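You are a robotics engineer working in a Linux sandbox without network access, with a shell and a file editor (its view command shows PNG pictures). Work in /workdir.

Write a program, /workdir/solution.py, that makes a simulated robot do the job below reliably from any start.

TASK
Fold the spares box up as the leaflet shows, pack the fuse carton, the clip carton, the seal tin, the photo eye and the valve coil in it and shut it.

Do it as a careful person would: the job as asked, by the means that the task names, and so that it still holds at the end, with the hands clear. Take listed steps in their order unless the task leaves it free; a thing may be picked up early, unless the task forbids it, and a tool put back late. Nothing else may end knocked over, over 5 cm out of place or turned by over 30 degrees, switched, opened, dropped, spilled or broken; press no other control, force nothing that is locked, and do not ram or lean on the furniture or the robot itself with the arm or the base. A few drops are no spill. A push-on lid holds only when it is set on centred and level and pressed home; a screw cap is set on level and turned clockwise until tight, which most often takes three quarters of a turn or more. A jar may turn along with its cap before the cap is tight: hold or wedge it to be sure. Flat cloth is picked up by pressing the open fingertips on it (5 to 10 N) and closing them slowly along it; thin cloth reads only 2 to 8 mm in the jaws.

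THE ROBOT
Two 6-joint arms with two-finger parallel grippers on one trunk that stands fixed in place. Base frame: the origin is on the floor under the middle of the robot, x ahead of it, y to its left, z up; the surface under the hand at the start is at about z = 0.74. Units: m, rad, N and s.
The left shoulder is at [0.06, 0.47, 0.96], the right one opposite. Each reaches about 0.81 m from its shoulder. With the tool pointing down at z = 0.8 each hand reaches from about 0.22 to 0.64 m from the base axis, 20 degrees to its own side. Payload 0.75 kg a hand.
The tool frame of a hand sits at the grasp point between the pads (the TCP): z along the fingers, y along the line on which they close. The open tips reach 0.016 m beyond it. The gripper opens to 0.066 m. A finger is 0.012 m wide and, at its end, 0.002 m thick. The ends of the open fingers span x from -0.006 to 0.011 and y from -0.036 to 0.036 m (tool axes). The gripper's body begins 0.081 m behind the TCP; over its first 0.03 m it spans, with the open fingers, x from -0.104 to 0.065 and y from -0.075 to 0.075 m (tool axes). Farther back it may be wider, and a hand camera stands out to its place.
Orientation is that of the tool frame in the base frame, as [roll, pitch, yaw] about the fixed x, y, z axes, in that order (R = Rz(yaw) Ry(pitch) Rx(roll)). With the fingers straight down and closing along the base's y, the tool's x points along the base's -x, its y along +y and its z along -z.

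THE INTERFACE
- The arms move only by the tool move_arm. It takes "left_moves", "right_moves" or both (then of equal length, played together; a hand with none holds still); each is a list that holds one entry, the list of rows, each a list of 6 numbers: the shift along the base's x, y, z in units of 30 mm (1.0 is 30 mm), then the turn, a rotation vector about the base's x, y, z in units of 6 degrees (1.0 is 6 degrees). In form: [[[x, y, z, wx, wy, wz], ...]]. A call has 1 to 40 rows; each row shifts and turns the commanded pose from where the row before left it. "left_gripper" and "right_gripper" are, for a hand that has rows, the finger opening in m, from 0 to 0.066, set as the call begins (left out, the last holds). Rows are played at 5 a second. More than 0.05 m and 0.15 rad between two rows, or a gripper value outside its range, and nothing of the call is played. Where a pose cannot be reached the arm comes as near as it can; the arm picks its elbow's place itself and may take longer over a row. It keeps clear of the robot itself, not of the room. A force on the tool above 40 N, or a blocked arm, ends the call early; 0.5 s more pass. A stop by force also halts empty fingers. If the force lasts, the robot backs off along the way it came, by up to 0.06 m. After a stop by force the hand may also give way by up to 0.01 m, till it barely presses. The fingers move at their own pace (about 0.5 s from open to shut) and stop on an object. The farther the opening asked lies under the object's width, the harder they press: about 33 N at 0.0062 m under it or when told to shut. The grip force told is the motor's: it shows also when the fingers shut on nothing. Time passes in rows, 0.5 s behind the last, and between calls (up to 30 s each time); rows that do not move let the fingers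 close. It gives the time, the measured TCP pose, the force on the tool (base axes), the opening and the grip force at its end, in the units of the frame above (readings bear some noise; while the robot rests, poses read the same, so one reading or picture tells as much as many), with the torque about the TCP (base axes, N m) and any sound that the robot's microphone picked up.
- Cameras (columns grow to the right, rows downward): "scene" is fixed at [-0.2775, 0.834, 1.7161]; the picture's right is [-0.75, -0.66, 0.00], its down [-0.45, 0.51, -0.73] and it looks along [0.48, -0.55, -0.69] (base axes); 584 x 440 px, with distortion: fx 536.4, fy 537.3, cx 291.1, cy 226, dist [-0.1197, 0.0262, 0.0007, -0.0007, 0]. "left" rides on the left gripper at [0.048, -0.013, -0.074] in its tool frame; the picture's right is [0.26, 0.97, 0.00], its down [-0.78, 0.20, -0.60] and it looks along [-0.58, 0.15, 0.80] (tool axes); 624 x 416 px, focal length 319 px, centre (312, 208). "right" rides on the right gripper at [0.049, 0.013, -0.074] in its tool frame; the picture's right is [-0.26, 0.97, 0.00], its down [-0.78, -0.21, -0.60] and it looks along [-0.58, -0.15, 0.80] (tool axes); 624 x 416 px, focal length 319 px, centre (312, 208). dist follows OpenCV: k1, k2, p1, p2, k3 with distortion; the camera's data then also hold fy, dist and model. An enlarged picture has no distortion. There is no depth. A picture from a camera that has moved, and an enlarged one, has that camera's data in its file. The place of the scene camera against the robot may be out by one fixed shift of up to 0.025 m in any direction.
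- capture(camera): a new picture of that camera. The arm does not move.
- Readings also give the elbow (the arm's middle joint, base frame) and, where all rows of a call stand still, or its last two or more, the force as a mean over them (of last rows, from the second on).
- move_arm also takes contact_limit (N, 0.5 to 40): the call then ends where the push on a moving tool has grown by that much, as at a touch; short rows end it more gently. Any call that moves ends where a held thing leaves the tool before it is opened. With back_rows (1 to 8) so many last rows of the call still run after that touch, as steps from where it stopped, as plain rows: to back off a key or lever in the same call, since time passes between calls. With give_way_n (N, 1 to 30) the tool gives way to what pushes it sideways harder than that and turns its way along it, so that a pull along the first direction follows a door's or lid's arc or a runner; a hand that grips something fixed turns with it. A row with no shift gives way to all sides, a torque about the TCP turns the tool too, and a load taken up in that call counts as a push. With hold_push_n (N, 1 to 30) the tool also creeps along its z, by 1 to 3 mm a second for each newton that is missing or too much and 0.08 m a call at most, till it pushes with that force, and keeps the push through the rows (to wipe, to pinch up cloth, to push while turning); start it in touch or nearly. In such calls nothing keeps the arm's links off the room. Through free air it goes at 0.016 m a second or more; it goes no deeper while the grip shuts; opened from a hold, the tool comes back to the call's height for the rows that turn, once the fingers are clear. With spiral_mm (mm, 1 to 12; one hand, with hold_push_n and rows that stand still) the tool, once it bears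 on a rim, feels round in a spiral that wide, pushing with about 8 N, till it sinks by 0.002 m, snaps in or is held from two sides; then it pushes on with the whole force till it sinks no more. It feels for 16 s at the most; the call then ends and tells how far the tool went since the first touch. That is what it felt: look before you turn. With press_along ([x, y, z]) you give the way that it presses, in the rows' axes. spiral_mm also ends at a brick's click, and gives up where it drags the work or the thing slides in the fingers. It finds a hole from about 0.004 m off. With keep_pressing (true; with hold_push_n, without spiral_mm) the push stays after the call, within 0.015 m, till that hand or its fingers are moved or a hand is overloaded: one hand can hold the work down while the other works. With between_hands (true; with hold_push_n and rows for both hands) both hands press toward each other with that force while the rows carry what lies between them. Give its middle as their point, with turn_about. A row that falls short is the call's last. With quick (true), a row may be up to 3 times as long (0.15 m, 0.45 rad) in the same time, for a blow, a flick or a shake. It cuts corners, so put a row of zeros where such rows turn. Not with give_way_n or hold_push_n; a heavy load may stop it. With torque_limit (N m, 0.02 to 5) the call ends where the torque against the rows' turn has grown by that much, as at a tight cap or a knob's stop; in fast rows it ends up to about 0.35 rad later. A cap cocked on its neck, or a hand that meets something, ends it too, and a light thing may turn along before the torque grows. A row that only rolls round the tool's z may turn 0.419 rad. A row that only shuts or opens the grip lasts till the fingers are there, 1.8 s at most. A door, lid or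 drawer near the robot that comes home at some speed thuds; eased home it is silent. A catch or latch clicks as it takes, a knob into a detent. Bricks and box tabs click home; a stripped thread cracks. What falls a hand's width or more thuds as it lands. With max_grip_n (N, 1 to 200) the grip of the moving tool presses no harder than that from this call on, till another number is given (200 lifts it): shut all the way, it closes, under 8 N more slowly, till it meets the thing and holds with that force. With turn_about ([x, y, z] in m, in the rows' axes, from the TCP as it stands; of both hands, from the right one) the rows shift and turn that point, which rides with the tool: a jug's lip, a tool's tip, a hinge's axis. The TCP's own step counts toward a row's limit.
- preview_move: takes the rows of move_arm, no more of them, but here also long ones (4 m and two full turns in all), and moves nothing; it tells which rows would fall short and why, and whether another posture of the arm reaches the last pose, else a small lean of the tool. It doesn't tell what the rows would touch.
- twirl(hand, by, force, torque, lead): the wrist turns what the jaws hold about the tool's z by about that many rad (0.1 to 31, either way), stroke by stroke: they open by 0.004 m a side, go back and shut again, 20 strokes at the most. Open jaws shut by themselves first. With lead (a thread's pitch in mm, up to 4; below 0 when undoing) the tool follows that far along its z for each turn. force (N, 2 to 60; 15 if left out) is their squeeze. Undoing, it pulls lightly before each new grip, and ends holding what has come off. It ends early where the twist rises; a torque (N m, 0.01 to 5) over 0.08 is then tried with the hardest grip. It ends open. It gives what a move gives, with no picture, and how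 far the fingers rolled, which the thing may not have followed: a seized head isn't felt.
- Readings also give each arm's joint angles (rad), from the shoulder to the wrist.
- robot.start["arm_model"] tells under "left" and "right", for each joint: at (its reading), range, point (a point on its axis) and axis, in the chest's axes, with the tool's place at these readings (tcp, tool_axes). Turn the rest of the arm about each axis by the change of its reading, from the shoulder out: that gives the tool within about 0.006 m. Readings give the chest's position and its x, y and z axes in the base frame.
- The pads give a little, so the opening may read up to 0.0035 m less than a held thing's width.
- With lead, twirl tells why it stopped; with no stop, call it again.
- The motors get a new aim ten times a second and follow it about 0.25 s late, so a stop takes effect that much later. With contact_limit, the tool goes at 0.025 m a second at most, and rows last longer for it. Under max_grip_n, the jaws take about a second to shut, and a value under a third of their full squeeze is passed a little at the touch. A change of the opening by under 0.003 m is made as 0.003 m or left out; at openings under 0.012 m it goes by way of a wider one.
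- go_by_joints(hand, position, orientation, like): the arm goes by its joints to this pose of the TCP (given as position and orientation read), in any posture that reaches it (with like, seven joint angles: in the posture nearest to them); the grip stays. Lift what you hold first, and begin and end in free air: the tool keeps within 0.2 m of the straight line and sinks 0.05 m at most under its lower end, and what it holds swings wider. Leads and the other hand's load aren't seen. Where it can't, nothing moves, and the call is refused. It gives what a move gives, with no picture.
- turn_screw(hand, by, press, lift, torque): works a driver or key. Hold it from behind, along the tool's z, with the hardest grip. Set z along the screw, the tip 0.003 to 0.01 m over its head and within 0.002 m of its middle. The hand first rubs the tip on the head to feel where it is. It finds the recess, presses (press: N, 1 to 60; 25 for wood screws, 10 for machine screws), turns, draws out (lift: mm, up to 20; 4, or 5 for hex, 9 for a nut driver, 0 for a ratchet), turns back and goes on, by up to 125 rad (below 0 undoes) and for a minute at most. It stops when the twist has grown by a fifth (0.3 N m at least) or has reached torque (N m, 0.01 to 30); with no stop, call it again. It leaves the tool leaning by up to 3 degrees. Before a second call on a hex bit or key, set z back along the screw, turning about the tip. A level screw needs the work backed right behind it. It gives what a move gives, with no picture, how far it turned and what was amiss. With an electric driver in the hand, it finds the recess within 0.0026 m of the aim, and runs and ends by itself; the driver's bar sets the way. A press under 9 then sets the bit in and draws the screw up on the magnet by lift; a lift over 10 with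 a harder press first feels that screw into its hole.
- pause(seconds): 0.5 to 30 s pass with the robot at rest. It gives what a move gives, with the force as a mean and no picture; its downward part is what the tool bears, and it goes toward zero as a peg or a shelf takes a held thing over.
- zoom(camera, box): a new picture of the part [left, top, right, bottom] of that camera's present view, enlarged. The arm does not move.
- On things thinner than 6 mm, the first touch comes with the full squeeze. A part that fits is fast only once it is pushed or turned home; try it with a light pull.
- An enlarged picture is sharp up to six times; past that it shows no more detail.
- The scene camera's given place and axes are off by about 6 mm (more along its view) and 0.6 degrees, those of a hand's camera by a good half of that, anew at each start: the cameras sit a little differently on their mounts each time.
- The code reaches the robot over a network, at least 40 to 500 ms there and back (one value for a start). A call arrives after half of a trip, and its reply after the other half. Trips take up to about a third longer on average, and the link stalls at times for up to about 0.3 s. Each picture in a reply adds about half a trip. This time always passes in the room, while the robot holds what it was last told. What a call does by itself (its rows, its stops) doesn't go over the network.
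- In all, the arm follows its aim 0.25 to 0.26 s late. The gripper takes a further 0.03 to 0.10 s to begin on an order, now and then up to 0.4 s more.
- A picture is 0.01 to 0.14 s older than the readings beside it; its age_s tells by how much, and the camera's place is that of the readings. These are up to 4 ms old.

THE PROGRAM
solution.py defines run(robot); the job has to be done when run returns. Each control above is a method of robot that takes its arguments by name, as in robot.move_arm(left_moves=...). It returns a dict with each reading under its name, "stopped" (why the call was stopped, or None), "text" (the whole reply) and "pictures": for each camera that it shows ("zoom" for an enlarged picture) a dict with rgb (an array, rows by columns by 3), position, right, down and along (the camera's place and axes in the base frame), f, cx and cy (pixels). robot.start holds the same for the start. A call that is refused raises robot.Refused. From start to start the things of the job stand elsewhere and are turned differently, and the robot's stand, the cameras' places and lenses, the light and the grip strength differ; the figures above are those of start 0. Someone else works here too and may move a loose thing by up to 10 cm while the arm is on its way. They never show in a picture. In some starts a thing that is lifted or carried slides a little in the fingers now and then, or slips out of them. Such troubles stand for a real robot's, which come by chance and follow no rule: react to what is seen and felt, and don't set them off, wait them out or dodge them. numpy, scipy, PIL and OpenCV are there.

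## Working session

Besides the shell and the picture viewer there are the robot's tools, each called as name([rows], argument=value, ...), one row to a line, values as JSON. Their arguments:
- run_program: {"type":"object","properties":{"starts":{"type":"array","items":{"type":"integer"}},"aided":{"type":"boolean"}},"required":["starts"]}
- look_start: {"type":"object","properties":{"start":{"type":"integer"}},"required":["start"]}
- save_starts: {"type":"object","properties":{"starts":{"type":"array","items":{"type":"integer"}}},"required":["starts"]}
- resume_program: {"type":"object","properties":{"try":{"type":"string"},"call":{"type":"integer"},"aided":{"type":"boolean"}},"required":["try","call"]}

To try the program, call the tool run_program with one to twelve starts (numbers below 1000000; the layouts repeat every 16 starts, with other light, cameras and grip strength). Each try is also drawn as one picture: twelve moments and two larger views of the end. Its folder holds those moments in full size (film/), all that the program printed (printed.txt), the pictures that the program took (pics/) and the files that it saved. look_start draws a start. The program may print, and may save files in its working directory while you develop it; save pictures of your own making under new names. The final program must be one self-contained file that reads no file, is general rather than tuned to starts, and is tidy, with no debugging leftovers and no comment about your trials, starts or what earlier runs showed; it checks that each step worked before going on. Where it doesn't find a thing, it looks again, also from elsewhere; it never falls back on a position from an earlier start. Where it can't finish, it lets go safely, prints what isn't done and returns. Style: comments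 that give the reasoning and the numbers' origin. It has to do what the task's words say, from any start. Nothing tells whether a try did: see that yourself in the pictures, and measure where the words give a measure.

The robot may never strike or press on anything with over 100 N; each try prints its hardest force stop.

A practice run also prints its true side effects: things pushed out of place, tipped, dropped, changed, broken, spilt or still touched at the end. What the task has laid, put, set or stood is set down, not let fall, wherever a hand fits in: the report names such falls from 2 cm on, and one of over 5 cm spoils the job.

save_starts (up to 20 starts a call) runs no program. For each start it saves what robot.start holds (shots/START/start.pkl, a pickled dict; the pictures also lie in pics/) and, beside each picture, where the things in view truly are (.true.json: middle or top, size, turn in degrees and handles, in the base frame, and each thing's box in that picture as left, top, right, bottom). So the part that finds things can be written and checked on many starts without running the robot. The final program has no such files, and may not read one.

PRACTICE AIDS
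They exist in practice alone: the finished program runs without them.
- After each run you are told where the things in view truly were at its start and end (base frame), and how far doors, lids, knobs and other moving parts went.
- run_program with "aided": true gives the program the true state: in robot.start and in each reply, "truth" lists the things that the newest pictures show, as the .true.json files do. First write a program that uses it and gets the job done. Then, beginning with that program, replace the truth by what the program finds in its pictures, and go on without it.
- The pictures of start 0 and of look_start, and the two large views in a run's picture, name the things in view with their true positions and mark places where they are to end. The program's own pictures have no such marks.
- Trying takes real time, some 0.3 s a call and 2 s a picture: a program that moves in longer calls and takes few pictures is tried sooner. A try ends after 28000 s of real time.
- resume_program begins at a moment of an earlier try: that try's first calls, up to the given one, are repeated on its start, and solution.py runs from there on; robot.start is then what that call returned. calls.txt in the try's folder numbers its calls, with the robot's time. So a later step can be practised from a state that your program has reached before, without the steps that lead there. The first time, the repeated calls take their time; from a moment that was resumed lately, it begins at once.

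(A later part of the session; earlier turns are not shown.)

```bash
cd /workdir; wc -l src/*.py; ls runs | tail -20
```

```text
  130 src/a_geometry.py
   51 src/b_hand.py
  292 src/c_arm.py
  125 src/d_box.py
  360 src/e_sight.py
  320 src/f_bench.py
  356 src/g_fold.py
  206 src/h_pack.py
  125 src/i_lid.py
   30 src/j_run.py
 1995 total
065_start2
066_start0
066_start13
066_start4
066_start8
067_start0
068_start0
069_start0
070_start1
070_start10
070_start11
070_start12
070_start14
070_start15
070_start3
070_start4
070_start5
070_start6
070_start7
070_start9
```

```bash
cd /workdir; cat src/a_geometry.py src/b_hand.py src/c_arm.py
```

```text
"""Fold the spares box as its leaflet shows, pack the five parts and shut it.

Lengths are in millimetres and forces in newtons. Angles are in degrees, but for joint
angles, rotation vectors and yaws, which are in radians. The work frame is the robot's base
frame lifted to the table top. Poses are 4 x 4 matrices.

The plan follows from how the card and the arms behave:
- A crease keeps only about 0.6 of the angle at which it was held for some seconds. So every
  panel is folded well past square and held there, and then stands by itself.
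- The box weighs next to nothing, so one hand pins it while the other folds.
- The arms are read some degrees wrong and their joints stick. The flat blank is a target of
  known size, so the hand cameras first use it to calibrate both arms.
- After every step a hand camera measures the box, and a step that fell short is done again.
"""
from collections import namedtuple
from itertools import count, islice, product

import cv2
import numpy as np
from scipy.ndimage import map_coordinates
from scipy.optimize import least_squares

TABLE_HEIGHT = 740.0
X, Y, UP = np.eye(3)


class Trouble(Exception):
    """A step could not be carried out as planned."""


# --------------------------------------------------------------------------------- geometry

def vec(*values):
    return np.array(values, float)


def sind(angle):
    return np.sin(np.radians(angle))


def cosd(angle):
    return np.cos(np.radians(angle))


def length(v):
    return np.linalg.norm(v, axis=-1)


def unit(v):
    return np.asarray(v, float) / length(v)[..., None]


def cross(a, b):
    return vec(a[1] * b[2] - a[2] * b[1], a[2] * b[0] - a[0] * b[2], a[0] * b[1] - a[1] * b[0])


def wrapped(angle):
    return (angle + np.pi) % (2 * np.pi) - np.pi


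def angle_about(axis, a, b):
    """The turn about the axis that brings a in line with b."""
    return np.arctan2(axis @ cross(a, b), a @ b - (a @ axis) * (b @ axis))


def rotation(v):
    return cv2.Rodrigues(np.asarray(v, float))[0]


def rotation_vector(R):
    return cv2.Rodrigues(np.ascontiguousarray(R))[0].ravel()


def pose(R=np.eye(3), p=0):
    T = np.eye(4)
    T[:3, :3], T[:3, 3] = R, p
    return T


def turn_about(point, v):
    R = rotation(v)
    return pose(R, point - R @ point)


def inverse(T):
    return pose(T[:3, :3].T, -T[:3, :3].T @ T[:3, 3])


def apply(T, points):
    return np.asarray(points) @ T[:3, :3].T + T[:3, 3]


def nudge(v):
    """The pose for a shift and a rotation vector; twist() is its inverse."""
    return pose(rotation(v[3:]), v[:3])


def twist(T):
    return np.r_[T[:3, 3], rotation_vector(T[:3, :3])]


def difference(A, B):
    """Shift and rotation vector that lead from A to B, in the work frame's axes."""
    return np.r_[B[:3, 3] - A[:3, 3], rotation_vector(B[:3, :3] @ A[:3, :3].T)]


def shifted(T, shift):
    return pose(T[:3, :3], T[:3, 3] + shift)


def lifted(T, height):
    return shifted(T, height * UP)


def backed(T, distance):
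    return shifted(T, -distance * T[:3, 2])


def on_table(x, y, yaw):
    return pose(rotation(yaw * UP), (x, y, 0))


def ray(angle):
    """A direction in the y-z plane, turned from y toward z."""
    return vec(0, cosd(angle), sind(angle))


def jacobian(f, x, steps):
    base = f(x)
    return np.stack([(f(x + d) - base) / d.sum() for d in np.diag(steps)], axis=-1)
# ------------------------------------------------------------------------------ hand's shape
# In tool axes, from the data sheet's outline and from what the hand cameras show of the hands.

OPEN = 66.0
TIP = vec(3, 0, 16)  # middle of the fingers' end, which is 10 mm broad
BODY = [((-30, -75, -111), (30, 75, -76)),  # finger rail
        ((30, -32, -105), (65, 32, -66)),  # camera
        ((-110, -28, -140), (-30, 28, -90)),  # bracket opposite the camera
        ((-35, -38, -225), (35, 38, -100))]  # motor
BODY_POINTS = np.array([p for low, high in BODY for p in product(*np.linspace(low, high, 4).T)])
ROBOT_FRONT = 175.0  # the robot's platform ends at this x


def finger_bounds(back):
    """A finger's section so far behind its end: x from, x to, pad, outer face."""
    return (np.maximum(-28, -2 - 0.42 * back), np.minimum(28, 8 + 0.33 * back),
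            0.105 * back, np.minimum(26, 1.5 + 0.51 * back))


def hand_points(T, width):
    back = np.linspace(0, 91, 8)
    x0, x1, pad, outer = finger_bounds(back)
    fingers = [np.c_[x, side * (width / 2 + y), TIP[2] - back]
               for x in (x0, x1) for y in (pad, outer) for side in (1, -1)]
    return apply(T, np.vstack([BODY_POINTS, *fingers]))


def clearance(T, width, points):
    """How far the points stay from a hand at T (below zero: inside it)."""
    p = apply(inverse(T), points)
    x, y, back = p[:, 0], abs(p[:, 1]) - width / 2, TIP[2] - p[:, 2]
    x0, x1, pad, outer = finger_bounds(np.maximum(back, 0))
    gaps = [0.9 * np.max([x0 - x, x - x1, pad - y, y - outer, -back, back - 94], axis=0)]
    gaps += [np.maximum(low - p, p - high).max(axis=1) for low, high in BODY]
    return np.min(gaps, initial=99)


def tool_axes(z, camera):
    """Tool axes with the fingers along z and the camera on the given side."""
    z = unit(z)
    x = unit(camera - (camera @ z) * z)
    return np.stack([x, cross(z, x), z], axis=1)


def low_corner(R):
    """The part of the fingers' end that meets a level surface first."""
    return TIP + 5 * np.clip(-8 * R[2, 0], -1, 1) * X


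def tip_at(point, R):
    return pose(R, point - R @ low_corner(R))
# -------------------------------------------------------------------------------------- arms

JOINTS = [0, 1, 3, 4, 5, 6]  # the third of the seven readings belongs to no joint
# Each joint rests this far (rad) short of its command, held by friction, and gives way to a
# load like a spring (N mm / rad). Both as measured on these arms, from shoulder to wrist.
SLACK = vec(0.0028, 0.0125, 0.0075, 0.004, 0.0055, 0.003)
STIFFNESS = 1000 * vec(62, 285, 240, 90, 125, 10)
REACH = 585.0  # shoulder to wrist; at 606 mm the elbow is straight and steers no more


class Arm:
    """One arm: its kinematics, its calibration and the state of its commands."""

    def __init__(self, start, name):
        self.name = name
        self.side = 1 if name == 'left' else -1
        model = start['arm_model'][name]
        chest = (1000 * start['chest position'][2] - TABLE_HEIGHT) * UP
        self.home = np.array(model['at'])[JOINTS]
        self.limits = np.array(model['range'])[JOINTS]
        self.points = 1000 * np.array(model['point'])[JOINTS] + chest
        self.axes = unit(np.array(model['axis'])[JOINTS])
        x, _, z = np.array(model['tool_axes'])
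        self.home_tool = pose(tool_axes(z, x), 1000 * np.array(model['tcp']) + chest)
        self.shoulder = self.points[1]
        self.read(start)

        tcp = 1000 * np.array(start[name + '_position']) - TABLE_HEIGHT * UP
        roll, pitch, yaw = start[name + '_orientation']
        axes = rotation(yaw * UP) @ rotation(pitch * Y) @ rotation(roll * X)
        lens = start['pictures'][name]
        camera = pose(tool_axes(lens['along'], np.array(lens['right'])),
                      1000 * np.array(lens['position']) - TABLE_HEIGHT * UP)
        self.mount = inverse(pose(axes, tcp)) @ camera
        self.calibrate(np.zeros(18))

        # The robot starts with the order to point straight down.
        self.command = pose(tool_axes(-UP, -X), tcp)
        self.sent = self.solve(self.command)
        if self.sent is None or abs(self.sent - self.q).max() > 0.1:
            self.command, self.sent = self.chain(self.q)[-1], self.q
        self.aim = self.q  # the readings that the last move was to end at
        self.bias = self.sent - self.q  # sag, learnt as the arm moves
        self.way = np.zeros(6)  # the way each joint went last
        self.load = np.zeros(6)  # the part of the command that makes a push
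        self.touch = TIP  # where on the tool that push acts

    def read(self, reply):
        self.q = np.array(reply[self.name + '_joint angles'])[JOINTS]
        self.width = 1000 * reply[self.name + '_gripper_width']
        self.force = np.array(reply[self.name + '_force'])

    def calibrate(self, errors):
        """Errors: six joint offsets, then the twists of the arm's stand and of its camera."""
        self.errors = errors
        self.stand = shifted(turn_about(self.shoulder, errors[9:12]), errors[6:9])
        self.eye = self.mount @ nudge(errors[12:])

    def chain(self, q):
        """What the joints do to each link, and last the tool's pose as the robot reckons it."""
        links = [np.eye(4)]
        for point, axis, turn in zip(self.points, self.axes, q - self.home):
            links.append(links[-1] @ turn_about(point, axis * turn))
        return links[:6] + [links[6] @ self.home_tool]

    def tool(self, q=None):
        return self.stand @ self.chain((self.q if q is None else q) + self.errors[:6])[-1]

    def aimed(self):
        return self.tool(self.aim)

    def camera(self, q=None):
        return self.tool(q) @ self.eye

    def levers(self, q, point):
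        """How a point of the tool moves with each joint."""
        *links, tool = self.chain(q)
        point = apply(tool, point)
        return np.array([cross(link[:3, :3] @ axis, point - apply(link, on_axis))
                         for link, axis, on_axis in zip(links, self.axes, self.points)])

    def span(self, T):
        """Distance from shoulder to wrist; the wrist lies 200 mm behind the TCP."""
        return length(backed(T, 200)[:3, 3] - self.stand[:3, 3] - self.stand[:3, :3] @ self.shoulder)

    def solve(self, T):
        """Joint readings for the pose, with the elbow up and the wrist bent down; or None."""
        move = inverse(self.stand) @ T @ inverse(self.home_tool)
        a, (_, shoulder, elbow, _, wrist, _) = self.axes, self.points
        goal = apply(move, wrist) - shoulder
        upper, fore = elbow - shoulder, wrist - elbow
        cosine = (goal @ goal - upper @ upper - fore @ fore) / (2 * length(upper) * length(fore))
        if abs(cosine) > 0.999:
            return None
        q = np.zeros(6)
        q[0] = angle_about(a[0], upper + fore, goal)
        bent = angle_about(a[2], upper, fore)
        q[2] = np.sign(bent) * np.arccos(cosine) - bent
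        R = rotation(a[0] * q[0])
        q[1] = angle_about(a[1], upper + rotation(a[2] * q[2]) @ fore, R.T @ goal)
        # The last three axes meet in the wrist and make up the rest of the turn.
        rest = (R @ rotation(a[1] * q[1]) @ rotation(a[2] * q[2])).T @ move[:3, :3]
        bent = angle_about(a[4], a[3], a[5])
        q[4] = np.sign(bent) * np.arccos(np.clip(a[3] @ rest @ a[5], -1, 1)) - bent
        R = rotation(a[4] * q[4])
        q[3] = angle_about(a[3], R @ a[5], rest @ a[5])
        q[5] = angle_about(a[5], a[4], (rotation(a[3] * q[3]) @ R).T @ rest @ a[4])
        q = wrapped(q + self.home - self.errors[:6])
        return q if (q > self.limits[:, 0]).all() and (q < self.limits[:, 1]).all() else None

    def ease(self, T):
        """The smallest margin of a pose, in millimetres or degrees; it should be above zero.

        A wrist that is nearly straight or far rolled may flip over between two rows.
        """
        q = self.solve(T)
        if q is None:
            return -99
        roll, bend, spin = np.degrees(abs(q[3:]))
        return min(REACH - self.span(T), bend - 14, (85 - roll) / 2, (165 - spin) / 2)

    def follow(self, poses):
        path = [self.solve(T) for T in poses]
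        if any(q is None for q in path):
            raise Trouble(f'the {self.name} arm cannot reach that far')
        if len(path) > 1 and abs(np.diff(path, axis=0)).max() > np.pi:
            raise Trouble(f'the {self.name} wrist cannot turn that far')
        return path

    def line(self, T, pace=15, start=None):
        """A straight path to T, with at most pace mm and 0.1 rad to a row."""
        A = self.aimed() if start is None else start
        d = difference(A, T)
        rows = int(max(length(d[:3]) / pace, length(d[3:]) / 0.1)) + 1
        return self.follow([pose(rotation(t * d[3:]) @ A[:3, :3], A[:3, 3] + t * d[:3])
                            for t in np.arange(1, rows + 1) / rows])

    def carry(self, q, point):
        """The first three joints alone bring the TCP to the point, so the wrist cannot flip."""
        q = q.copy()
        for _ in range(6):
            J = self.levers(q, np.zeros(3))[:3]
            q[:3] += np.linalg.solve(J @ J.T + 100 * np.eye(3), J @ (point - self.tool(q)[:3, 3]))
        return q

    def glide(self, start, end):
        """Through free air: the TCP on a straight line, the wrist's joints evenly."""
        a, b = self.tool(start)[:3, 3], self.tool(end)[:3, 3]
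        rows = int(max(abs(end - start).max() / 0.14, length(b - a) / 40)) + 1
        return [self.carry(start + t * (end - start), a + t * (b - a)) for t in np.arange(1, rows + 1) / rows]

    def commands(self, path, forces, take_up):
        """Tool poses to order so that the joints really pass the path and push as asked.

        Every joint that is to move is ordered past its goal by its slack. With take_up an
        extra first row only takes up that slack, so that all joints set off together.
        """
        free = self.sent - self.load
        at = self.aim if self.load.any() else self.q
        orders = []
        for k, q in enumerate(path):
            moves = abs(q - at) > 0.0011  # one step of the readings
            self.way = np.where(moves, np.sign(q - at), self.way)
            lead = self.bias + self.way * SLACK
            if take_up and k == 0:
                orders.append(np.where(moves, at + lead, free) + self.load)
            at, free = np.where(moves, q, at), np.where(moves, q + lead, free)
            self.load = self.levers(q, self.touch) @ forces[min(k, len(forces) - 1)] / STIFFNESS
            orders.append(free + self.load)
        self.sent, self.aim = orders[-1], path[-1]
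        return [self.chain(q)[-1] for q in orders]

    def learn_sag(self, before):
        """A joint that has moved sits at the edge of its slack; any other lies within it."""
        lag = self.sent - self.q
        moved = (self.q - before) * self.way > 0.001
        self.bias = np.where(moved, self.bias + 0.7 * (lag - self.way * SLACK - self.bias),
                             np.clip(self.bias, lag - SLACK, lag + SLACK))

    def spring(self, shift):
        """The force that it takes to bend the arm by that shift of its fingertips."""
        levers = self.levers(self.q, TIP)
        return np.linalg.solve(levers.T @ (levers / STIFFNESS[:, None]), shift)

    def trim_press(self, force):
        """The sag changes with the posture, and with it a press. Friction blurs its reading by 8 N."""
        excess = self.force[2] - force
        if excess < -8 or excess > 12:
            change = self.levers(self.q, TIP) @ ((excess - 3 * np.sign(excess)) * UP) / STIFFNESS
            self.bias, self.sent = self.bias + change, self.sent + change
            return True
        return False

    def forget_command(self):
        self.aim = self.sent = self.q
        self.way, self.load = np.zeros(6), np.zeros(6)


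class Rig:
    """Both arms, and every call to the robot."""

    def __init__(self, robot):
        self.robot = robot
        self.left, self.right = self.arms = [Arm(robot.start, n) for n in ('left', 'right')]
        self.clicks = 0

    def note(self, reply):
        for arm in self.arms:
            arm.read(reply)
        self.clicks += str(reply.get('heard', '')).count('click')
        return reply

    def send(self, poses, grip, options):
        """Order the poses, cut into rows under the limits of 50 mm and 0.15 rad.

        Returns why the robot stopped, or None.
        """
        rows = {arm: [] for arm in poses}
        for goals in zip(*poses.values()):
            steps = [difference(arm.command, T) for arm, T in zip(poses, goals)]
            parts = int(max(max(length(d[:3]) / 48, length(d[3:]) / 0.145) for d in steps)) + 1
            for arm, T, d in zip(poses, goals, steps):
                rows[arm] += [(np.r_[d[:3] / 30, np.degrees(d[3:]) / 6] / parts).tolist()] * parts
                arm.command = T
        widths = {arm.name + '_gripper': float(np.clip(w / 1000, 0, 0.066)) for arm, w in grip.items()}
        for k in range(0, max(map(len, rows.values())), 40):
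            moves = {arm.name + '_moves': [rows[arm][k:k + 40]] for arm in rows}
            stopped = self.note(self.robot.move_arm(**moves, **widths, **options))['stopped']
            if stopped:
                # After a stop the robot takes the measured poses of both arms as their orders.
                for arm in self.arms:
                    arm.command = arm.chain(arm.q)[-1]
                return stopped
        return None

    def order(self, poses, grip, options):
        """The same, but after a stop a hand that was pinning the box is made to press again."""
        idle = {arm: [arm.command] * 2 for arm in self.arms if arm not in poses}
        stopped = self.send(poses, grip, options)
        if stopped:
            for arm in self.arms if idle and self.send(idle, {}, {}) else poses:
                arm.forget_command()
        return stopped

    def play(self, paths, grip=None, push=None, take_up=True, learn=True, **options):
        """Move arms along joint paths, one entry to a row.

        grip: openings to set. push: a force for the hand to exert, or one for each row.
        A stop by force is Trouble, unless the hands were told to push.
        """
        rows = max(map(len, paths.values()))
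        paths = {arm: list(path) + [path[-1]] * (rows - len(path)) for arm, path in paths.items()}
        before = {arm: arm.q for arm in paths}
        orders = {arm: arm.commands(path, np.atleast_2d((push or {}).get(arm, np.zeros(3))), take_up)
                  for arm, path in paths.items()}
        stopped = self.order(orders, grip or {}, options)
        if not stopped:
            for arm in paths:
                if learn and not arm.load.any():
                    arm.learn_sag(before[arm])
        elif 'left the tool' in stopped:  # card that slides out of the fingers is no obstacle
            k = np.argmin(sum(abs(np.array(path) - arm.q).sum(axis=1) for arm, path in paths.items()))
            self.play({arm: path[k:] for arm, path in paths.items()}, grip, None, False, learn, **options)
        elif not push:
            raise Trouble('a hand met something')

    def go(self, arm, T, pace=15, width=None, within=None, **options):
        self.play({arm: arm.line(T, pace)}, None if width is None else {arm: width}, **options)
        if within:
            self.settle(arm, within)

    def settle(self, arm, within, tries=3):
        for _ in range(tries):
            if length(difference(arm.tool(), arm.aimed())[:3]) > within:
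                self.play({arm: [arm.aim]}, take_up=False)

    def relax(self, arm):
        """Stop pushing: the arm is ordered to where it is."""
        arm.forget_command()
        arm.sent = arm.q + arm.bias
        self.order({arm: [arm.chain(arm.sent)[-1]]}, {}, {})

    def squeeze(self, arm, width, force):
        """A row that moves nothing else lasts until the fingers are there."""
        self.order({arm: [arm.command]}, {arm: width}, {'max_grip_n': force})

    def pause(self, seconds):
        self.note(self.robot.pause(seconds=seconds))

    def photograph(self, arm):
        self.pause(0.5)  # the arm follows late, and a picture is older than its readings
        return self.robot.capture(camera=arm.name)['pictures'][arm.name]
```

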